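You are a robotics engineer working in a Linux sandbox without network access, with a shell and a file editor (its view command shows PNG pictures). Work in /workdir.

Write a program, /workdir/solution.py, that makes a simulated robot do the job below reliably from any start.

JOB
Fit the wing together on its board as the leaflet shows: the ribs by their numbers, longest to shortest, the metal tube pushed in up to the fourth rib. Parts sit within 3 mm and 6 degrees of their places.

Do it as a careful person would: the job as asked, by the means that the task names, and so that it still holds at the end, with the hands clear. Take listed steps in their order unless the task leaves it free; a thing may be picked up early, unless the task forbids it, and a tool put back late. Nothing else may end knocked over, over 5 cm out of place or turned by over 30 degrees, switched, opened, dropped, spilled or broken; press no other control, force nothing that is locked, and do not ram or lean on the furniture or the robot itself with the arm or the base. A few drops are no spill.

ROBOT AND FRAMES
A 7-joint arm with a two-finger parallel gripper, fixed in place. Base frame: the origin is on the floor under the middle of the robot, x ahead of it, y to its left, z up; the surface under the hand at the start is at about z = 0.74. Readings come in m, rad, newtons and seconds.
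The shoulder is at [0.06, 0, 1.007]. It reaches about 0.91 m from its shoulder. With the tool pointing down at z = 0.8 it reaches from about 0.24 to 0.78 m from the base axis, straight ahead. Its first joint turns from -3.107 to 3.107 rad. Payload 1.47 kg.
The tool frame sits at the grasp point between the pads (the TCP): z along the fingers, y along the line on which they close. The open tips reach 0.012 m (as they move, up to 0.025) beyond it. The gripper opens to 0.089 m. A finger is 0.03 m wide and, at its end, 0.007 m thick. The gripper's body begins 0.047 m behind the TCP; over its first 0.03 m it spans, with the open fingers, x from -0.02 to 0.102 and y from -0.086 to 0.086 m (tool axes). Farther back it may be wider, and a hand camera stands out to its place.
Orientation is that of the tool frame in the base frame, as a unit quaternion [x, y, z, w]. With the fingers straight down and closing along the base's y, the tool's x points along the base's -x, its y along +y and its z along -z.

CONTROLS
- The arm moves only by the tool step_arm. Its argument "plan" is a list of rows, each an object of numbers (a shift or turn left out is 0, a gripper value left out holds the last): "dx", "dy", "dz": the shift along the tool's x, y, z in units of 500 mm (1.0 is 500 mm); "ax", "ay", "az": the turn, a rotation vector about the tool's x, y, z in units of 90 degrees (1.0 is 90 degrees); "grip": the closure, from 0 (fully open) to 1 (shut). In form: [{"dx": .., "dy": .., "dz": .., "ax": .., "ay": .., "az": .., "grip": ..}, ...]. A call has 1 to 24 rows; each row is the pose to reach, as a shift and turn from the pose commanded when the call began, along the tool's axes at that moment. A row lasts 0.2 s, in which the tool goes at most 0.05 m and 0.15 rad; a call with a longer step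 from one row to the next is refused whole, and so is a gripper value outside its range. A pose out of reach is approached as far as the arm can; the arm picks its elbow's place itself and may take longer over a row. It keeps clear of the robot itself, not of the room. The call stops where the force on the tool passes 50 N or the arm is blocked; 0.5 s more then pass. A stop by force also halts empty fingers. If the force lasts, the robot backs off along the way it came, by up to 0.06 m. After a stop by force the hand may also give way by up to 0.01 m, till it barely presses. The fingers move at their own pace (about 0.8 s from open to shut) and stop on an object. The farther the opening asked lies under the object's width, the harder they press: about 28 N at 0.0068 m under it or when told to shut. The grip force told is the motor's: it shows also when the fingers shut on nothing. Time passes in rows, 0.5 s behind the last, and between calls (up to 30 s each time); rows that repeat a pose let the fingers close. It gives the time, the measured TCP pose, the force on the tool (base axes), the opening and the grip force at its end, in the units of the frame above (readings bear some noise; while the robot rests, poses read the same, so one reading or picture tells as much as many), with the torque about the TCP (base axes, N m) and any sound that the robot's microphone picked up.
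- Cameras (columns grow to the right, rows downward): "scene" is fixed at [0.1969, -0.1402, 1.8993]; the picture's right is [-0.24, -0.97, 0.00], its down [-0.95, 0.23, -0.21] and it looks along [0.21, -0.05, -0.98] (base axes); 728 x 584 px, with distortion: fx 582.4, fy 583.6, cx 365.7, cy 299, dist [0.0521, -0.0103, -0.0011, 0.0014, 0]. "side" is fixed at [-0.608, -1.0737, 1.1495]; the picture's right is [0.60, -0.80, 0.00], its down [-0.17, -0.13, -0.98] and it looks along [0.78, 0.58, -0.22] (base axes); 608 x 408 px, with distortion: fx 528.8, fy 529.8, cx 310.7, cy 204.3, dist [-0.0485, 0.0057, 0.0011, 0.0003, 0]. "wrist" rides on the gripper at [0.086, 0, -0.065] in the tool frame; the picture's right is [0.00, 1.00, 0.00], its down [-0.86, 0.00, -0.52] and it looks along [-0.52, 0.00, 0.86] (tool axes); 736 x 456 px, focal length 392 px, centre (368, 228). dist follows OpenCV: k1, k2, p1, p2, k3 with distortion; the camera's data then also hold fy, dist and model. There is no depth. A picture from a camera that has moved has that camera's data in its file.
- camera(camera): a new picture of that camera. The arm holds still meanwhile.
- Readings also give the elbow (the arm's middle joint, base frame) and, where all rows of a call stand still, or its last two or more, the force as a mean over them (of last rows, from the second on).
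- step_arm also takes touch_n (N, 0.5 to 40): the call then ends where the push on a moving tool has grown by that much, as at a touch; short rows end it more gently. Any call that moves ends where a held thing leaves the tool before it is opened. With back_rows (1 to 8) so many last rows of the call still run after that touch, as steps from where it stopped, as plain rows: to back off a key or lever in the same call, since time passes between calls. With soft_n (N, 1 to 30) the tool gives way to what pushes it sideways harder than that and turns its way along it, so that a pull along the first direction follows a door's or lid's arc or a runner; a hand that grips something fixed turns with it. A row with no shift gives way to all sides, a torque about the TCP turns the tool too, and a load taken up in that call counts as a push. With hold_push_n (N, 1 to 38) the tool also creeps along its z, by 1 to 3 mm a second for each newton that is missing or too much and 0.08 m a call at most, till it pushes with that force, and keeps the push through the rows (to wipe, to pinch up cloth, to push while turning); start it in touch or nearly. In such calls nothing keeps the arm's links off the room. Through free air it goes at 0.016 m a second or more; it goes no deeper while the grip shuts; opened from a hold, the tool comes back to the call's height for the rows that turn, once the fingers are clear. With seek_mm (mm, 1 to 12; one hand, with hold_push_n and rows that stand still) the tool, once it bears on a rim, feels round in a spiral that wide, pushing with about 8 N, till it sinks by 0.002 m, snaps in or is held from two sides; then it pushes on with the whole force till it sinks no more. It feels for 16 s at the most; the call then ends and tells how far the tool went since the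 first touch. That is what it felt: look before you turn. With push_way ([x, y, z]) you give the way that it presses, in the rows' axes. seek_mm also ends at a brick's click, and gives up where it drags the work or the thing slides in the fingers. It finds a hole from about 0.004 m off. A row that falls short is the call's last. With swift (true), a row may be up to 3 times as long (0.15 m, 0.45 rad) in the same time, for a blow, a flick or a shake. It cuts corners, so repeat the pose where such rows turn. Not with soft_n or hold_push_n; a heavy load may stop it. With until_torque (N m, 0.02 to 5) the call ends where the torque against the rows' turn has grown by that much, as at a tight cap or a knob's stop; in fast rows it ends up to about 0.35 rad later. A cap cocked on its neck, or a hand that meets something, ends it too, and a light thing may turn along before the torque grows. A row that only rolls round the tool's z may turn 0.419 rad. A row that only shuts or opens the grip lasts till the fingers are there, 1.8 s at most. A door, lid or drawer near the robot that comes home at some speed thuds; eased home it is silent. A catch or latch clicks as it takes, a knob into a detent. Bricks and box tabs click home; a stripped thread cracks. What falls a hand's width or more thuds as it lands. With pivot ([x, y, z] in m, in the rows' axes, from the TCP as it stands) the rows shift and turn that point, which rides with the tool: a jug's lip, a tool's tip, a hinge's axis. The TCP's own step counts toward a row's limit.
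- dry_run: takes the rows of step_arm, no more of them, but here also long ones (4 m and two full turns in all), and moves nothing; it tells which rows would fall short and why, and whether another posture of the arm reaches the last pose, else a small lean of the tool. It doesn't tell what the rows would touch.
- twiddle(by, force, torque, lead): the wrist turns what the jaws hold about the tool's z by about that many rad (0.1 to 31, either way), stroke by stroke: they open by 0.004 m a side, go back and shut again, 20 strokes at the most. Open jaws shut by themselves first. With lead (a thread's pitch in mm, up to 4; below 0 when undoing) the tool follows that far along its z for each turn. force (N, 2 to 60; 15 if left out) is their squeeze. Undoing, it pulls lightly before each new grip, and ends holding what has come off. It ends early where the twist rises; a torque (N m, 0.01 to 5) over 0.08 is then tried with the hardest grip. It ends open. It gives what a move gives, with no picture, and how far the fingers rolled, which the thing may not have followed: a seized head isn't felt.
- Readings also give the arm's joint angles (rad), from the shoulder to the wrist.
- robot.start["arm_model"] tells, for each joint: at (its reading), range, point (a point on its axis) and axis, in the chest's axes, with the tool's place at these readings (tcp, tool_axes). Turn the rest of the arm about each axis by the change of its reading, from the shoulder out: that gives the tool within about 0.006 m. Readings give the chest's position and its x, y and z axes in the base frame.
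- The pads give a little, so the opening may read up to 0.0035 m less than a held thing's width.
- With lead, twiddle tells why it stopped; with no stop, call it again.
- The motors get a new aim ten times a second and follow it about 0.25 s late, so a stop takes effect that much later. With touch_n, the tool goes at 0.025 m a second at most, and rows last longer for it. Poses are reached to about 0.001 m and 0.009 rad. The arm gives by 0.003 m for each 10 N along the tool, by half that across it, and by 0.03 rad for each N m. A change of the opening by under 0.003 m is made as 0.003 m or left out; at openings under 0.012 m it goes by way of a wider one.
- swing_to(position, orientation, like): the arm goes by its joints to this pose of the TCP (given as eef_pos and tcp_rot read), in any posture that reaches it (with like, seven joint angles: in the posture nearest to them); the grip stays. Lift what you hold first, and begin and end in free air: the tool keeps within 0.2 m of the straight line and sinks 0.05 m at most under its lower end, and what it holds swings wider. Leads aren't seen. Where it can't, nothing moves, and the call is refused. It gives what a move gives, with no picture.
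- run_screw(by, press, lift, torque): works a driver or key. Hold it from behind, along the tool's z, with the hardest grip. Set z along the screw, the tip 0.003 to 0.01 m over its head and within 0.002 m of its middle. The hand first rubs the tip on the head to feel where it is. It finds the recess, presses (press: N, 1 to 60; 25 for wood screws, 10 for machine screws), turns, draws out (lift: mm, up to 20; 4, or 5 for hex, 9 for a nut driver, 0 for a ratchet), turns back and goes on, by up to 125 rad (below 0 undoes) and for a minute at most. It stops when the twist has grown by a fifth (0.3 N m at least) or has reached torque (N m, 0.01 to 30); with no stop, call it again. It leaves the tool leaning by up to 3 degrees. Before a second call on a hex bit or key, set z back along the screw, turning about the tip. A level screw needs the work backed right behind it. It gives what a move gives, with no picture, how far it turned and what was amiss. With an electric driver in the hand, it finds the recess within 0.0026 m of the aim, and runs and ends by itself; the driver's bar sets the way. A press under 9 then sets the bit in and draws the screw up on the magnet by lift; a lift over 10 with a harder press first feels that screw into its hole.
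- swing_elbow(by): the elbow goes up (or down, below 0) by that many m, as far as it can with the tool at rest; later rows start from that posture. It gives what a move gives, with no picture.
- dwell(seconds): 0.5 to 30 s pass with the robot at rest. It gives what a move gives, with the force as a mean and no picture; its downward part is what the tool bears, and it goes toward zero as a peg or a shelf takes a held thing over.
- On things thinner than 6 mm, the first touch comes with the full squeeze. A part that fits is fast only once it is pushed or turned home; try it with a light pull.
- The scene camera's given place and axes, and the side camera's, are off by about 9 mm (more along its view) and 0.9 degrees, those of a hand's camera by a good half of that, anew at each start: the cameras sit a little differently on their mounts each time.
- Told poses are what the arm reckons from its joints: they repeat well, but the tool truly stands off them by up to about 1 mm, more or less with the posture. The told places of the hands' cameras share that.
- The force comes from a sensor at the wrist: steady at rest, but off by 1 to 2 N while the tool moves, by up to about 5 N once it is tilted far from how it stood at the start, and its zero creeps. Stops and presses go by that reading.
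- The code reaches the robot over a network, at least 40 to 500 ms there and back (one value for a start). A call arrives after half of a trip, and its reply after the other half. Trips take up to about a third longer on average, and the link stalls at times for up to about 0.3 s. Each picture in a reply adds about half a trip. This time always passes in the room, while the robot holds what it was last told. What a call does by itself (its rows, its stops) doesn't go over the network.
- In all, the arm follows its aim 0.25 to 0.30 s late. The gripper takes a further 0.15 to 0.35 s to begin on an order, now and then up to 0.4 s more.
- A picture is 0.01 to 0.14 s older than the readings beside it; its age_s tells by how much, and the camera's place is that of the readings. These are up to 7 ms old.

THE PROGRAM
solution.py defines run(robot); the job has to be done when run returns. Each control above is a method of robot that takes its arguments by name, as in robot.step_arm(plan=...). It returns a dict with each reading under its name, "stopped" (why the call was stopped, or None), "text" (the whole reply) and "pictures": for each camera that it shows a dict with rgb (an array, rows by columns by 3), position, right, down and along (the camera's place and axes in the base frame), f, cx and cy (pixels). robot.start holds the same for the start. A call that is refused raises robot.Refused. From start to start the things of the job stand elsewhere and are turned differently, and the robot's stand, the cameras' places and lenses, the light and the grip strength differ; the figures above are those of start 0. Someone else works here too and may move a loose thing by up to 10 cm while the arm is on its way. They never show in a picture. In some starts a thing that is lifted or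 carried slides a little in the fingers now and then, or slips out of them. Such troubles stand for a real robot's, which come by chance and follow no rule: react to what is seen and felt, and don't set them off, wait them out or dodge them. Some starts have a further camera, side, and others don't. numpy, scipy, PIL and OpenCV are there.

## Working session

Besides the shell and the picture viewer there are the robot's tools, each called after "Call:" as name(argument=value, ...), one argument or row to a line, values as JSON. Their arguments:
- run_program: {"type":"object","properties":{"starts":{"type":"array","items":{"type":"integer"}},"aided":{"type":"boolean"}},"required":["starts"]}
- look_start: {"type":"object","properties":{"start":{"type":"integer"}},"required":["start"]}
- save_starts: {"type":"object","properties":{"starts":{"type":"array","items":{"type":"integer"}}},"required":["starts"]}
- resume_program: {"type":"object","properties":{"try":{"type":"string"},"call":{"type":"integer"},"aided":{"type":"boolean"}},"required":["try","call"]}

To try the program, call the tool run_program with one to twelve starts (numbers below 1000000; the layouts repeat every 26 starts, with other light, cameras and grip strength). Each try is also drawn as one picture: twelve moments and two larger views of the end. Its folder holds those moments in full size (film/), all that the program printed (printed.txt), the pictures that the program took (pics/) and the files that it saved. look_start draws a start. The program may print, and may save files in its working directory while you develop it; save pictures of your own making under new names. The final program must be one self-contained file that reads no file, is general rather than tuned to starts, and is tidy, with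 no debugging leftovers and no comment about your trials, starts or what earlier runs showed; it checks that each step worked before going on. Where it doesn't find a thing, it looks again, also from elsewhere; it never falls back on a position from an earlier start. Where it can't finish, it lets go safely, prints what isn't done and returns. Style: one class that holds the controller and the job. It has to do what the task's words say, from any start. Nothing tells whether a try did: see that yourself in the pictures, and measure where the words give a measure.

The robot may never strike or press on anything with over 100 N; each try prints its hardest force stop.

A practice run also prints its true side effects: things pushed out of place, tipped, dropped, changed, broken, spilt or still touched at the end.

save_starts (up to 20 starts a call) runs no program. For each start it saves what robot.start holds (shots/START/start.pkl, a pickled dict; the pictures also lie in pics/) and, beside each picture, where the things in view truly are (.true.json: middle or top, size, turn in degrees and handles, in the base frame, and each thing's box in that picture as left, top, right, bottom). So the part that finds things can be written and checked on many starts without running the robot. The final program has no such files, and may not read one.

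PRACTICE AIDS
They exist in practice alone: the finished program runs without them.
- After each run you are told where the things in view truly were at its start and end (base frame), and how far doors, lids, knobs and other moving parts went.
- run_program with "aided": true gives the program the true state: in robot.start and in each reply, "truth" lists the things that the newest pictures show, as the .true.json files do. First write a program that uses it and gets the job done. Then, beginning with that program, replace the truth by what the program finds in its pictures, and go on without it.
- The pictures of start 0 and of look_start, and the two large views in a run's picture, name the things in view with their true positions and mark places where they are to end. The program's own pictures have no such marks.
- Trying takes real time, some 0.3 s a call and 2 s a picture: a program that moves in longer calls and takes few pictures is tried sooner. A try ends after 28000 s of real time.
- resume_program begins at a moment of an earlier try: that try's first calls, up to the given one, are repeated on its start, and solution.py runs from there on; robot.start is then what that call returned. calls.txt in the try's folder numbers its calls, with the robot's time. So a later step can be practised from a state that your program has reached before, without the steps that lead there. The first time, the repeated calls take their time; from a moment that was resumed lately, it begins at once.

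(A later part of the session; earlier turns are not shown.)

Call:
run_program(
  starts=[144,145,146,147,148,149,150,151,152,153,154,155],
)

```text
start 144: the program ran to its end; ended at 752 s after 522 calls; force stops 0; side effects: none; picture: runs/040_start144/film.png
truly, at the start (base frame, m): main spar middle [0.517, -0.195, 0.759], turned 1.0 degrees; rear spar middle [0.517, -0.227, 0.758], turned 1.0 degrees; leading edge middle [0.518, -0.29, 0.759], turned 1.0 degrees; trailing edge middle [0.519, -0.33, 0.756], turned 1.0 degrees; carbon spar middle [0.517, -0.258, 0.756], turned 1.0 degrees; joiner tube middle [0.519, -0.371, 0.756], turned 1.0 degrees; plywood rib middle [0.572, 0.457, 0.757], turned -97.0 degrees; plywood rib middle [0.562, 0.38, 0.757], turned -97.0 degrees; plywood rib middle [0.578, 0.509, 0.756], turned -97.0 degrees; plywood rib middle [0.556, 0.328, 0.756], turned -97.0 degrees; plywood rib middle [0.568, 0.432, 0.756], turned -97.0 degrees; plywood rib middle [0.575, 0.483, 0.755], turned -97.0 degrees; plywood rib middle [0.559, 0.354, 0.755], turned -97.0 degrees; plywood rib middle [0.565, 0.406, 0.754], turned -97.0 degrees; wing tip block middle [0.314, 0.374, 0.748], turned 168.0 degrees; strip rest middle [0.518, -0.282, 0.748], turned -89.0 degrees
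truly, at the end (base frame, m): main spar middle [0.465, 0.053, 0.767], turned -90.0 degrees; rear spar middle [0.397, 0.053, 0.766], turned -87.0 degrees; leading edge middle [0.508, 0.055, 0.767], turned -92.0 degrees; trailing edge middle [0.355, 0.055, 0.764], turned -84.0 degrees; carbon spar middle [0.485, 0.054, 0.777], turned -90.0 degrees; joiner tube middle [0.438, 0.163, 0.772], turned -90.0 degrees; plywood rib middle [0.429, 0.208, 0.773], turned -90.0 degrees; plywood rib middle [0.431, 0.164, 0.773], turned -90.0 degrees; plywood rib middle [0.432, 0.12, 0.772], turned -90.0 degrees; plywood rib middle [0.434, 0.076, 0.772], turned -90.0 degrees; plywood rib middle [0.435, 0.032, 0.772], turned -90.0 degrees; plywood rib middle [0.436, -0.012, 0.771], turned -90.0 degrees; plywood rib middle [0.438, -0.056, 0.771], turned -90.0 degrees; plywood rib middle [0.439, -0.1, 0.77], turned -90.0 degrees; wing tip block middle [0.439, -0.117, 0.768], turned -90.0 degrees; building board middle [0.425, 0.05, 0.753], turned -90.0 degrees
The wing is assembled.

start 145: the program ran to its end; ended at 927 s after 611 calls; force stops 0; side effects: none; picture: runs/040_start145/film.png
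truly, at the start (base frame, m): main spar middle [0.521, -0.407, 0.759], turned -23.0 degrees; rear spar middle [0.508, -0.436, 0.758], turned -23.0 degrees; leading edge middle [0.483, -0.494, 0.759], turned -23.0 degrees; trailing edge middle [0.468, -0.531, 0.756], turned -23.0 degrees; carbon spar middle [0.496, -0.464, 0.756], turned -23.0 degrees; joiner tube middle [0.452, -0.568, 0.756], turned -23.0 degrees; plywood rib middle [0.526, 0.323, 0.757], turned -88.0 degrees; plywood rib middle [0.529, 0.245, 0.757], turned -88.0 degrees; plywood rib middle [0.524, 0.375, 0.756], turned -88.0 degrees; plywood rib middle [0.531, 0.193, 0.756], turned -88.0 degrees; plywood rib middle [0.527, 0.297, 0.756], turned -88.0 degrees; plywood rib middle [0.525, 0.349, 0.755], turned -88.0 degrees; plywood rib middle [0.53, 0.219, 0.755], turned -88.0 degrees; plywood rib middle [0.528, 0.271, 0.754], turned -88.0 degrees; wing tip block middle [0.319, 0.259, 0.748], turned 164.0 degrees; strip rest middle [0.486, -0.486, 0.748], turned -113.0 degrees
truly, at the end (base frame, m): main spar middle [0.465, -0.097, 0.767], turned -90.0 degrees; rear spar middle [0.397, -0.097, 0.766], turned -87.0 degrees; leading edge middle [0.508, -0.095, 0.767], turned -92.0 degrees; trailing edge middle [0.354, -0.095, 0.764], turned -84.0 degrees; carbon spar middle [0.485, -0.095, 0.777], turned -90.0 degrees; joiner tube middle [0.438, 0.013, 0.772], turned -90.0 degrees; plywood rib middle [0.43, 0.058, 0.773], turned -90.0 degrees; plywood rib middle [0.431, 0.015, 0.773], turned -90.0 degrees; plywood rib middle [0.432, -0.029, 0.772], turned -90.0 degrees; plywood rib middle [0.434, -0.074, 0.772], turned -90.0 degrees; plywood rib middle [0.435, -0.118, 0.772], turned -90.0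 degrees; plywood rib middle [0.437, -0.162, 0.771], turned -90.0 degrees; plywood rib middle [0.438, -0.206, 0.771], turned -90.0 degrees; plywood rib middle [0.439, -0.25, 0.77], turned -90.0 degrees; wing tip block middle [0.439, -0.267, 0.768], turned -90.0 degrees; building board middle [0.425, -0.1, 0.753], turned -90.0 degrees
rib 8: it slipped out of the fingers
The wing is assembled.

start 146: the program ran to its end; ended at 1043 s after 602 calls; force stops 0; side effects: none; picture: runs/040_start146/film.png
truly, at the start (base frame, m): main spar middle [0.606, 0.095, 0.759], turned 46.0 degrees; rear spar middle [0.605, 0.052, 0.759], turned 50.0 degrees; leading edge middle [0.673, 0.028, 0.759], turned 46.0 degrees; trailing edge middle [0.702, 0.0, 0.756], turned 46.0 degrees; carbon spar middle [0.65, 0.05, 0.756], turned 46.0 degrees; joiner tube middle [0.731, -0.028, 0.756], turned 46.0 degrees; plywood rib middle [0.276, 0.688, 0.757], turned -81.0 degrees; plywood rib middle [0.287, 0.611, 0.757], turned -81.0 degrees; plywood rib middle [0.268, 0.74, 0.756], turned -81.0 degrees; plywood rib middle [0.295, 0.56, 0.756], turned -81.0 degrees; plywood rib middle [0.279, 0.662, 0.756], turned -81.0 degrees; plywood rib middle [0.272, 0.714, 0.755], turned -81.0 degrees; plywood rib middle [0.291, 0.585, 0.755], turned -81.0 degrees; plywood rib middle [0.283, 0.637, 0.754], turned -81.0 degrees; wing tip block middle [0.163, 0.453, 0.748], turned 56.0 degrees; rib rack middle [0.281, 0.65, 0.745], turned -81.0 degrees
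truly, at the end (base frame, m): main spar middle [0.433, 0.297, 0.767], turned -45.0 degrees; rear spar middle [0.385, 0.249, 0.766], turned -42.0 degrees; leading edge middle [0.462, 0.328, 0.767], turned -47.0 degrees; trailing edge middle [0.353, 0.219, 0.764], turned -40.0 degrees; carbon spar middle [0.447, 0.311, 0.777], turned -45.0 degrees; joiner tube middle [0.336, 0.355, 0.772], turned -45.0 degrees; plywood rib middle [0.298, 0.382, 0.773], turned -45.0 degrees; plywood rib middle [0.331, 0.351, 0.773], turned -45.0 degrees; plywood rib middle [0.362, 0.321, 0.772], turned -45.0 degrees; plywood rib middle [0.395, 0.291, 0.772], turned -45.0 degrees; plywood rib middle [0.426, 0.261, 0.772], turned -45.0 degrees; plywood rib middle [0.458, 0.23, 0.771], turned -45.0 degrees; plywood rib middle [0.49, 0.2, 0.771], turned -45.0 degrees; plywood rib middle [0.523, 0.17, 0.77], turned -45.0 degrees; wing tip block middle [0.534, 0.158, 0.768], turned -45.0 degrees; building board middle [0.407, 0.266, 0.753], turned -45.0 degrees
main spar: it slipped out of the fingers
The wing is assembled.

start 147: the program ran to its end; ended at 1186 s after 670 calls; force stops 0; side effects: none; picture: runs/040_start147/film.png
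truly, at the start (base frame, m): main spar middle [0.525, -0.29, 0.759], turned 1.0 degrees; rear spar middle [0.526, -0.322, 0.758], turned 1.0 degrees; leading edge middle [0.526, -0.385, 0.759], turned 1.0 degrees; trailing edge middle [0.527, -0.425, 0.756], turned 1.0 degrees; carbon spar middle [0.526, -0.353, 0.756], turned 1.0 degrees; joiner tube middle [0.528, -0.466, 0.756], turned 1.0 degrees; plywood rib middle [0.618, 0.397, 0.757], turned -118.0 degrees; plywood rib middle [0.581, 0.328, 0.757], turned -118.0 degrees; plywood rib middle [0.643, 0.442, 0.756], turned -118.0 degrees; plywood rib middle [0.556, 0.282, 0.756], turned -118.0 degrees; plywood rib middle [0.606, 0.374, 0.756], turned -118.0 degrees; plywood rib middle [0.63, 0.42, 0.755], turned -118.0 degrees; plywood rib middle [0.568, 0.305, 0.755], turned -118.0 degrees; plywood rib middle [0.593, 0.351, 0.754], turned -118.0 degrees; wing tip block middle [0.409, 0.37, 0.748], turned -73.0 degrees; building board middle [0.425, 0.0, 0.753], turned -90.0 degrees
truly, at the end (base frame, m): main spar middle [0.465, 0.003, 0.767], turned -90.0 degrees; rear spar middle [0.397, 0.003, 0.766], turned -87.0 degrees; leading edge middle [0.508, 0.005, 0.767], turned -92.0 degrees; trailing edge middle [0.355, 0.005, 0.764], turned -84.0 degrees; carbon spar middle [0.485, 0.005, 0.777], turned -90.0 degrees; joiner tube middle [0.438, 0.113, 0.772], turned -90.0 degrees; plywood rib middle [0.43, 0.158, 0.773], turned -90.0 degrees; plywood rib middle [0.431, 0.114, 0.773], turned -90.0 degrees; plywood rib middle [0.433, 0.07, 0.772], turned -90.0 degrees; plywood rib middle [0.434, 0.026, 0.772], turned -90.0 degrees; plywood rib middle [0.435, -0.018, 0.772], turned -90.0 degrees; plywood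 rib middle [0.436, -0.062, 0.771], turned -90.0 degrees; plywood rib middle [0.438, -0.106, 0.771], turned -90.0 degrees; plywood rib middle [0.439, -0.15, 0.77], turned -90.0 degrees; wing tip block middle [0.439, -0.167, 0.768], turned -90.0 degrees; building board middle [0.425, 0.0, 0.753], turned -90.0 degrees
main spar: it slipped out of the fingers
rib 4: it slipped out of the fingers
rib 4: it had fallen over and is laid down again
The wing is assembled.

start 148: the program ran to its end; ended at 894 s after 641 calls; force stops 0; side effects: none; picture: runs/040_start148/film.png
truly, at the start (base frame, m): main spar middle [0.537, -0.241, 0.759], turned 5.0 degrees; rear spar middle [0.54, -0.273, 0.758], turned 5.0 degrees; leading edge middle [0.544, -0.336, 0.759], turned 5.0 degrees; trailing edge middle [0.548, -0.376, 0.756], turned 5.0 degrees; carbon spar middle [0.541, -0.304, 0.756], turned 5.0 degrees; joiner tube middle [0.551, -0.416, 0.756], turned 5.0 degrees; plywood rib middle [0.58, 0.437, 0.757], turned -83.0 degrees; plywood rib middle [0.589, 0.36, 0.757], turned -83.0 degrees; plywood rib middle [0.574, 0.489, 0.756], turned -83.0 degrees; plywood rib middle [0.596, 0.308, 0.756], turned -83.0 degrees; plywood rib middle [0.583, 0.412, 0.756], turned -83.0 degrees; plywood rib middle [0.577, 0.463, 0.755], turned -83.0 degrees; plywood rib middle [0.593, 0.334, 0.755], turned -83.0 degrees; plywood rib middle [0.586, 0.386, 0.754], turned -83.0 degrees; wing tip block middle [0.4, 0.583, 0.748], turned -134.0 degrees; strip rest middle [0.544, -0.328, 0.748], turned -85.0 degrees
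truly, at the end (base frame, m): main spar middle [0.465, 0.053, 0.767], turned -90.0 degrees; rear spar middle [0.397, 0.053, 0.766], turned -87.0 degrees; leading edge middle [0.508, 0.054, 0.767], turned -92.0 degrees; trailing edge middle [0.355, 0.055, 0.764], turned -84.0 degrees; carbon spar middle [0.485, 0.054, 0.777], turned -90.0 degrees; joiner tube middle [0.438, 0.163, 0.772], turned -90.0 degrees; plywood rib middle [0.43, 0.208, 0.773], turned -90.0 degrees; plywood rib middle [0.431, 0.164, 0.773], turned -90.0 degrees; plywood rib middle [0.432, 0.12, 0.772], turned -90.0 degrees; plywood rib middle [0.434, 0.076, 0.772], turned -90.0 degrees; plywood rib middle [0.435, 0.032, 0.772], turned -90.0 degrees; plywood rib middle [0.437, -0.012, 0.771], turned -90.0 degrees; plywood rib middle [0.438, -0.056, 0.771], turned -90.0 degrees; plywood rib middle [0.439, -0.1, 0.77], turned -90.0 degrees; wing tip block middle [0.44, -0.117, 0.768], turned -89.0 degrees; building board middle [0.425, 0.05, 0.753], turned -90.0 degrees
rib 2: it slipped out of the fingers
rib 7: it slipped out of the fingers
The wing is assembled.

start 149: the program ran to its end; ended at 1289 s after 768 calls; force stops 0; side effects: none; picture: runs/040_start149/film.png
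truly, at the start (base frame, m): main spar middle [0.443, -0.315, 0.759], turned 3.0 degrees; rear spar middle [0.413, -0.606, 0.746], turned 152.0 degrees; leading edge middle [0.447, -0.41, 0.759], turned 3.0 degrees; trailing edge middle [0.449, -0.45, 0.756], turned 3.0 degrees; carbon spar middle [0.445, -0.378, 0.756], turned 3.0 degrees; joiner tube middle [0.45, -0.49, 0.756], turned 3.0 degrees; plywood rib middle [0.422, 0.378, 0.757], turned -80.0 degrees; plywood rib middle [0.435, 0.301, 0.757], turned -80.0 degrees; plywood rib middle [0.412, 0.429, 0.756], turned -80.0 degrees; plywood rib middle [0.444, 0.25, 0.756], turned -80.0 degrees; plywood rib middle [0.426, 0.352, 0.756], turned -80.0 degrees; plywood rib middle [0.417, 0.404, 0.755], turned -80.0 degrees; plywood rib middle [0.44, 0.276, 0.755], turned -80.0 degrees; plywood rib middle [0.431, 0.327, 0.754], turned -80.0 degrees; wing tip block middle [0.278, 0.26, 0.748], turned -154.0 degrees; building board middle [0.425, -0.05, 0.753], turned -90.0 degrees
truly, at the end (base frame, m): main spar middle [0.465, -0.047, 0.767], turned -90.0 degrees; rear spar middle [0.397, -0.047, 0.766], turned -87.0 degrees; leading edge middle [0.508, -0.046, 0.767], turned -92.0 degrees; trailing edge middle [0.354, -0.046, 0.764], turned -84.0 degrees; carbon spar middle [0.485, -0.045, 0.777], turned -90.0 degrees; joiner tube middle [0.438, 0.063, 0.772], turned -90.0 degrees; plywood rib middle [0.43, 0.108, 0.773], turned -90.0 degrees; plywood rib middle [0.431, 0.064, 0.773], turned -90.0 degrees; plywood rib middle [0.432, 0.02, 0.772], turned -90.0 degrees; plywood rib middle [0.434, -0.024, 0.772], turned -90.0 degrees; plywood rib middle [0.435, -0.068, 0.772], turned -90.0 degrees; plywood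 rib middle [0.436, -0.112, 0.771], turned -90.0 degrees; plywood rib middle [0.437, -0.156, 0.771], turned -90.0 degrees; plywood rib middle [0.438, -0.2, 0.77], turned -90.0 degrees; wing tip block middle [0.438, -0.217, 0.768], turned -90.0 degrees; building board middle [0.425, -0.05, 0.753], turned -90.0 degrees
trailing edge: it does not sit in its place
rib 8: it slipped out of the fingers
rib 8: it had fallen over and is laid down again
rib 8: it does not sit in its place
The wing is assembled.

start 150: the program ran to its end; ended at 1008 s after 563 calls; force stops 0; side effects: none; picture: runs/040_start150/film.png
truly, at the start (base frame, m): main spar middle [0.496, 0.46, 0.747], turned 137.0 degrees; rear spar middle [0.827, 0.07, 0.746], turned 40.0 degrees; leading edge middle [0.624, 0.136, 0.759], turned 42.0 degrees; trailing edge middle [0.651, 0.106, 0.756], turned 42.0 degrees; carbon spar middle [0.603, 0.16, 0.756], turned 42.0 degrees; joiner tube middle [0.678, 0.076, 0.756], turned 42.0 degrees; plywood rib middle [0.109, 0.693, 0.757], turned -34.0 degrees; plywood rib middle [0.174, 0.65, 0.757], turned -34.0 degrees; plywood rib middle [0.066, 0.721, 0.756], turned -34.0 degrees; plywood rib middle [0.217, 0.621, 0.756], turned -34.0 degrees; plywood rib middle [0.131, 0.678, 0.756], turned -34.0 degrees; plywood rib middle [0.088, 0.707, 0.755], turned -34.0 degrees; plywood rib middle [0.196, 0.635, 0.755], turned -34.0 degrees; plywood rib middle [0.153, 0.664, 0.754], turned -34.0 degrees; wing tip block middle [0.068, 0.53, 0.748], turned -160.0 degrees; building board middle [0.371, 0.371, 0.753], turned -45.0 degrees
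truly, at the end (base frame, m): main spar middle [0.397, 0.402, 0.767], turned -45.0 degrees; rear spar middle [0.349, 0.354, 0.766], turned -42.0 degrees; leading edge middle [0.426, 0.433, 0.767], turned -47.0 degrees; trailing edge middle [0.318, 0.325, 0.764], turned -39.0 degrees; carbon spar middle [0.411, 0.416, 0.777], turned -45.0 degrees; joiner tube middle [0.3, 0.46, 0.772], turned -45.0 degrees; plywood rib middle [0.262, 0.486, 0.773], turned -45.0 degrees; plywood rib middle [0.294, 0.456, 0.773], turned -45.0 degrees; plywood rib middle [0.326, 0.426, 0.772], turned -45.0 degrees; plywood rib middle [0.359, 0.396, 0.772], turned -45.0 degrees; plywood rib middle [0.391, 0.366, 0.772], turned -45.0 degrees; plywood rib middle [0.423, 0.336, 0.771], turned -45.0 degrees; plywood rib middle [0.455, 0.306, 0.771], turned -45.0 degrees; plywood rib middle [0.487, 0.276, 0.77], turned -45.0 degrees; wing tip block middle [0.499, 0.264, 0.768], turned -45.0 degrees; building board middle [0.371, 0.371, 0.753], turned -45.0 degrees
tip block: the fingers did not get round it
The wing is assembled.

start 151: the program ran to its end; ended at 1164 s after 806 calls; force stops 0; side effects: none; picture: runs/040_start151/film.png
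truly, at the start (base frame, m): main spar middle [0.633, 0.126, 0.759], turned 40.0 degrees; rear spar middle [0.654, 0.102, 0.758], turned 40.0 degrees; leading edge middle [0.832, -0.061, 0.747], turned -115.0 degrees; trailing edge middle [0.719, 0.022, 0.756], turned 40.0 degrees; carbon spar middle [0.673, 0.077, 0.756], turned 40.0 degrees; joiner tube middle [0.745, -0.009, 0.756], turned 40.0 degrees; plywood rib middle [0.185, 0.653, 0.757], turned -49.0 degrees; plywood rib middle [0.235, 0.594, 0.757], turned -49.0 degrees; plywood rib middle [0.151, 0.692, 0.756], turned -49.0 degrees; plywood rib middle [0.269, 0.554, 0.756], turned -49.0 degrees; plywood rib middle [0.201, 0.633, 0.756], turned -49.0 degrees; plywood rib middle [0.168, 0.673, 0.755], turned -49.0 degrees; plywood rib middle [0.252, 0.574, 0.755], turned -49.0 degrees; plywood rib middle [0.218, 0.613, 0.754], turned -49.0 degrees; wing tip block middle [0.155, 0.438, 0.748], turned 158.0 degrees; building board middle [0.442, 0.301, 0.753], turned -45.0 degrees
truly, at the end (base frame, m): main spar middle [0.468, 0.331, 0.767], turned -45.0 degrees; rear spar middle [0.42, 0.284, 0.766], turned -42.0 degrees; leading edge middle [0.497, 0.363, 0.767], turned -47.0 degrees; trailing edge middle [0.388, 0.254, 0.764], turned -39.0 degrees; carbon spar middle [0.481, 0.347, 0.778], turned -45.0 degrees; joiner tube middle [0.371, 0.39, 0.773], turned -45.0 degrees; plywood rib middle [0.336, 0.414, 0.777], turned -39.0 degrees; plywood rib middle [0.365, 0.386, 0.774], turned -45.0 degrees; plywood rib middle [0.397, 0.356, 0.772], turned -45.0 degrees; plywood rib middle [0.43, 0.326, 0.772], turned -45.0 degrees; plywood rib middle [0.462, 0.296, 0.772], turned -45.0 degrees; plywood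 rib middle [0.494, 0.265, 0.771], turned -45.0 degrees; plywood rib middle [0.526, 0.235, 0.771], turned -45.0 degrees; plywood rib middle [0.558, 0.205, 0.77], turned -45.0 degrees; wing tip block middle [0.57, 0.193, 0.768], turned -45.0 degrees; building board middle [0.442, 0.301, 0.753], turned -45.0 degrees
rear spar: it slipped out of the fingers
leading edge: the fingers did not get round it
rib 8: it slipped out of the fingers
rib 8: it slipped out of the fingers
rib 8: it had fallen over and is laid down again
rib 8: it does not sit in its place
The wing is assembled.

start 152: the program ran to its end; ended at 857 s after 517 calls; force stops 0; side effects: none; picture: runs/040_start152/film.png
truly, at the start (base frame, m): main spar middle [0.676, 0.201, 0.747], turned 47.0 degrees; rear spar middle [0.679, 0.087, 0.758], turned 46.0 degrees; leading edge middle [0.723, 0.043, 0.759], turned 46.0 degrees; trailing edge middle [0.752, 0.015, 0.756], turned 46.0 degrees; carbon spar middle [0.7, 0.065, 0.756], turned 46.0 degrees; joiner tube middle [0.781, -0.014, 0.756], turned 46.0 degrees; plywood rib middle [0.179, 0.606, 0.757], turned -45.0 degrees; plywood rib middle [0.234, 0.551, 0.757], turned -45.0 degrees; plywood rib middle [0.142, 0.643, 0.756], turned -45.0 degrees; plywood rib middle [0.271, 0.515, 0.756], turned -45.0 degrees; plywood rib middle [0.197, 0.588, 0.756], turned -45.0 degrees; plywood rib middle [0.16, 0.625, 0.755], turned -45.0 degrees; plywood rib middle [0.252, 0.533, 0.755], turned -45.0 degrees; plywood rib middle [0.215, 0.57, 0.754], turned -45.0 degrees; wing tip block middle [0.117, 0.44, 0.748], turned -110.0 degrees; building board middle [0.407, 0.265, 0.753], turned -45.0 degrees
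truly, at the end (base frame, m): main spar middle [0.432, 0.296, 0.767], turned -45.0 degrees; rear spar middle [0.385, 0.248, 0.766], turned -42.0 degrees; leading edge middle [0.462, 0.327, 0.767], turned -47.0 degrees; trailing edge middle [0.353, 0.219, 0.764], turned -39.0 degrees; carbon spar middle [0.446, 0.311, 0.777], turned -45.0 degrees; joiner tube middle [0.336, 0.355, 0.772], turned -45.0 degrees; plywood rib middle [0.298, 0.38, 0.773], turned -45.0 degrees; plywood rib middle [0.33, 0.35, 0.773], turned -45.0 degrees; plywood rib middle [0.362, 0.32, 0.772], turned -45.0 degrees; plywood rib middle [0.394, 0.29, 0.772], turned -45.0 degrees; plywood rib middle [0.426, 0.26, 0.772], turned -45.0 degrees; plywood rib middle [0.458, 0.23, 0.771], turned -45.0 degrees; plywood rib middle [0.49, 0.2, 0.771], turned -45.0 degrees; plywood rib middle [0.522, 0.169, 0.77], turned -45.0 degrees; wing tip block middle [0.534, 0.157, 0.768], turned -45.0 degrees; building board middle [0.407, 0.265, 0.753], turned -45.0 degrees
The wing is assembled.

start 153: the program ran to its end; ended at 963 s after 536 calls; force stops 0; side effects: none; picture: runs/040_start153/film.png
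truly, at the start (base frame, m): main spar middle [0.649, 0.174, 0.759], turned 41.0 degrees; rear spar middle [0.67, 0.15, 0.758], turned 41.0 degrees; leading edge middle [0.711, 0.102, 0.759], turned 41.0 degrees; trailing edge middle [0.737, 0.072, 0.756], turned 41.0 degrees; carbon spar middle [0.69, 0.126, 0.756], turned 41.0 degrees; joiner tube middle [0.764, 0.041, 0.756], turned 41.0 degrees; plywood rib middle [0.124, 0.646, 0.757], turned -53.0 degrees; plywood rib middle [0.171, 0.584, 0.757], turned -53.0 degrees; plywood rib middle [0.092, 0.688, 0.756], turned -53.0 degrees; plywood rib middle [0.202, 0.543, 0.756], turned -53.0 degrees; plywood rib middle [0.139, 0.626, 0.756], turned -53.0 degrees; plywood rib middle [0.108, 0.667, 0.755], turned -53.0 degrees; plywood rib middle [0.186, 0.563, 0.755], turned -53.0 degrees; plywood rib middle [0.155, 0.605, 0.754], turned -53.0 degrees; wing tip block middle [0.013, 0.59, 0.748], turned 51.0 degrees; building board middle [0.407, 0.336, 0.753], turned -45.0 degrees
truly, at the end (base frame, m): main spar middle [0.433, 0.367, 0.767], turned -45.0 degrees; rear spar middle [0.385, 0.319, 0.766], turned -42.0 degrees; leading edge middle [0.461, 0.398, 0.767], turned -47.0 degrees; trailing edge middle [0.353, 0.289, 0.764], turned -39.0 degrees; carbon spar middle [0.446, 0.383, 0.777], turned -45.0 degrees; joiner tube middle [0.336, 0.426, 0.772], turned -45.0 degrees; plywood rib middle [0.298, 0.452, 0.773], turned -45.0 degrees; plywood rib middle [0.33, 0.422, 0.773], turned -45.0 degrees; plywood rib middle [0.362, 0.391, 0.772], turned -45.0 degrees; plywood rib middle [0.395, 0.361, 0.772], turned -45.0 degrees; plywood rib middle [0.426, 0.331, 0.772], turned -45.0 degrees; plywood rib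 middle [0.458, 0.301, 0.771], turned -45.0 degrees; plywood rib middle [0.49, 0.271, 0.771], turned -45.0 degrees; plywood rib middle [0.522, 0.24, 0.77], turned -45.0 degrees; wing tip block middle [0.535, 0.228, 0.768], turned -46.0 degrees; building board middle [0.407, 0.336, 0.753], turned -45.0 degrees
The wing is assembled.

start 154: the program ran to its end; ended at 829 s after 525 calls; force stops 0; side effects: none; picture: runs/040_start154/film.png
truly, at the start (base frame, m): main spar middle [0.388, -0.294, 0.758], turned 16.0 degrees; rear spar middle [0.427, -0.335, 0.758], turned 9.0 degrees; leading edge middle [0.436, -0.397, 0.759], turned 9.0 degrees; trailing edge middle [0.442, -0.437, 0.756], turned 9.0 degrees; carbon spar middle [0.431, -0.366, 0.756], turned 9.0 degrees; joiner tube middle [0.449, -0.477, 0.756], turned 9.0 degrees; plywood rib middle [0.435, 0.424, 0.757], turned -76.0 degrees; plywood rib middle [0.454, 0.349, 0.757], turned -76.0 degrees; plywood rib middle [0.422, 0.475, 0.756], turned -76.0 degrees; plywood rib middle [0.467, 0.298, 0.756], turned -76.0 degrees; plywood rib middle [0.441, 0.399, 0.756], turned -76.0 degrees; plywood rib middle [0.428, 0.45, 0.755], turned -76.0 degrees; plywood rib middle [0.46, 0.324, 0.755], turned -76.0 degrees; plywood rib middle [0.447, 0.374, 0.754], turned -76.0 degrees; wing tip block middle [0.285, 0.369, 0.748], turned -140.0 degrees; building board middle [0.425, 0.0, 0.753], turned -90.0 degrees
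truly, at the end (base frame, m): main spar middle [0.465, 0.003, 0.767], turned -90.0 degrees; rear spar middle [0.397, 0.003, 0.766], turned -87.0 degrees; leading edge middle [0.508, 0.005, 0.767], turned -92.0 degrees; trailing edge middle [0.355, 0.005, 0.764], turned -84.0 degrees; carbon spar middle [0.485, 0.004, 0.777], turned -90.0 degrees; joiner tube middle [0.438, 0.113, 0.772], turned -90.0 degrees; plywood rib middle [0.43, 0.158, 0.773], turned -90.0 degrees; plywood rib middle [0.431, 0.114, 0.773], turned -90.0 degrees; plywood rib middle [0.432, 0.07, 0.772], turned -90.0 degrees; plywood rib middle [0.434, 0.026, 0.772], turned -90.0 degrees; plywood rib middle [0.435, -0.018, 0.772], turned -90.0 degrees; plywood rib middle [0.436, -0.062, 0.771], turned -90.0 degrees; plywood rib middle [0.438, -0.106, 0.771], turned -90.0 degrees; plywood rib middle [0.439, -0.15, 0.77], turned -90.0 degrees; wing tip block middle [0.439, -0.167, 0.768], turned -91.0 degrees; building board middle [0.425, 0.0, 0.753], turned -90.0 degrees
The wing is assembled.

start 155: the program ran to its end; ended at 1019 s after 630 calls; force stops 0; side effects: none; picture: runs/040_start155/film.png
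truly, at the start (base frame, m): main spar middle [0.664, 0.123, 0.759], turned 64.0 degrees; rear spar middle [0.693, 0.109, 0.758], turned 64.0 degrees; leading edge middle [0.749, 0.08, 0.759], turned 64.0 degrees; trailing edge middle [0.785, 0.063, 0.756], turned 64.0 degrees; carbon spar middle [0.72, 0.094, 0.756], turned 64.0 degrees; joiner tube middle [0.821, 0.045, 0.756], turned 64.0 degrees; plywood rib middle [0.222, 0.642, 0.757], turned -58.0 degrees; plywood rib middle [0.264, 0.577, 0.757], turned -58.0 degrees; plywood rib middle [0.195, 0.686, 0.756], turned -58.0 degrees; plywood rib middle [0.292, 0.533, 0.756], turned -58.0 degrees; plywood rib middle [0.236, 0.62, 0.756], turned -58.0 degrees; plywood rib middle [0.208, 0.664, 0.755], turned -58.0 degrees; plywood rib middle [0.278, 0.555, 0.755], turned -58.0 degrees; plywood rib middle [0.25, 0.599, 0.754], turned -58.0 degrees; wing tip block middle [0.129, 0.474, 0.748], turned -34.0 degrees; building board middle [0.442, 0.301, 0.753], turned -45.0 degrees
truly, at the end (base frame, m): main spar middle [0.468, 0.331, 0.767], turned -45.0 degrees; rear spar middle [0.42, 0.283, 0.766], turned -42.0 degrees; leading edge middle [0.497, 0.363, 0.767], turned -47.0 degrees; trailing edge middle [0.389, 0.254, 0.764], turned -39.0 degrees; carbon spar middle [0.427, 0.401, 0.779], turned -45.0 degrees; joiner tube middle [0.371, 0.39, 0.772], turned -45.0 degrees; plywood rib middle [0.333, 0.416, 0.773], turned -45.0 degrees; plywood rib middle [0.365, 0.386, 0.773], turned -45.0 degrees; plywood rib middle [0.397, 0.356, 0.772], turned -45.0 degrees; plywood rib middle [0.429, 0.325, 0.772], turned -45.0 degrees; plywood rib middle [0.461, 0.295, 0.772], turned -45.0 degrees; plywood rib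 middle [0.493, 0.265, 0.771], turned -45.0 degrees; plywood rib middle [0.525, 0.235, 0.771], turned -45.0 degrees; plywood rib middle [0.558, 0.205, 0.77], turned -45.0 degrees; wing tip block middle [0.57, 0.192, 0.768], turned -44.0 degrees; building board middle [0.442, 0.301, 0.753], turned -45.0 degrees
rear spar: it slipped out of the fingers
The wing is assembled.
```

```bash
cd /workdir && ls && ls runs | tail -30 && wc src/*
```

```text
base.py
build.sh
cal.py
cal_006_start11.npy
cal_006_start11.pkl
cal_007_start0.npy
cal_007_start0.pkl
carb2.pkl
carbon_pics.pkl
crept.pkl
final.py
final.sh
final_v11.py
geo.py
lay.py
layouts.pkl
lg.py
lint.py
mkresume.py
o0.txt
o1.txt
off.py
off2.py
pics
rect.py
rib_pics.pkl
runs
seat.pkl
sheet.py
shots
solution.py
src
src_v1
src_v10
src_v11
src_v2
src_v3
src_v4
src_v5
src_v6
src_v7
src_v8
src_v9
start0
sub.py
t1.py
t10.py
t11.py
t12.py
t13.py
t14.py
t15.py
t16.py
t17.py
t18.py
t19.py
t2.py
t20.py
t21.py
t22.py
t23.py
t24.py
t25.py
t26.py
t27.py
t28.py
t29.py
t3.py
t30.py
t31.py
t32.py
t33.py
t34.py
t35.py
t36.py
t37.py
t38.py
t39.py
t4.py
t40.py
t41.py
t42.py
t43.py
t44.py
t45.py
t46.py
t47.py
t48.py
t49.py
t5.py
t50.py
t51.py
t52.py
t53.py
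t54.py
t55.py
t56.py
t57.py
t58.py
t59.py
t6.py
t60.py
t61.py
t62.py
t63.py
t64.py
t65.py
t66.py
t67.py
t7.py
t70.py
t71.py
t72.py
t73.py
t74.py
t75.py
t8.py
t9.py
v
037_start129
037_start130
037_start131
037_start132
037_start133
038_start124
038_start125
038_start134
038_start135
038_start136
038_start137
038_start138
038_start139
038_start140
038_start141
038_start142
038_start143
039_start141
040_start144
040_start145
040_start146
040_start147
040_start148
040_start149
040_start150
040_start151
040_start152
040_start153
040_start154
040_start155
   352   2230  15503 src/a_geometry.py
   260   1624  12134 src/b_vision.py
   373   2777  20575 src/c_find.py
   757   4881  42184 src/d_robot.py
   103    381   4189 src/x_dev.py
    21    103   1092 src/y_exp.py
    96    574   4995 src/y_phys.py
    59    390   3116 src/y_survey.py
  2021  12960 103788 total
```

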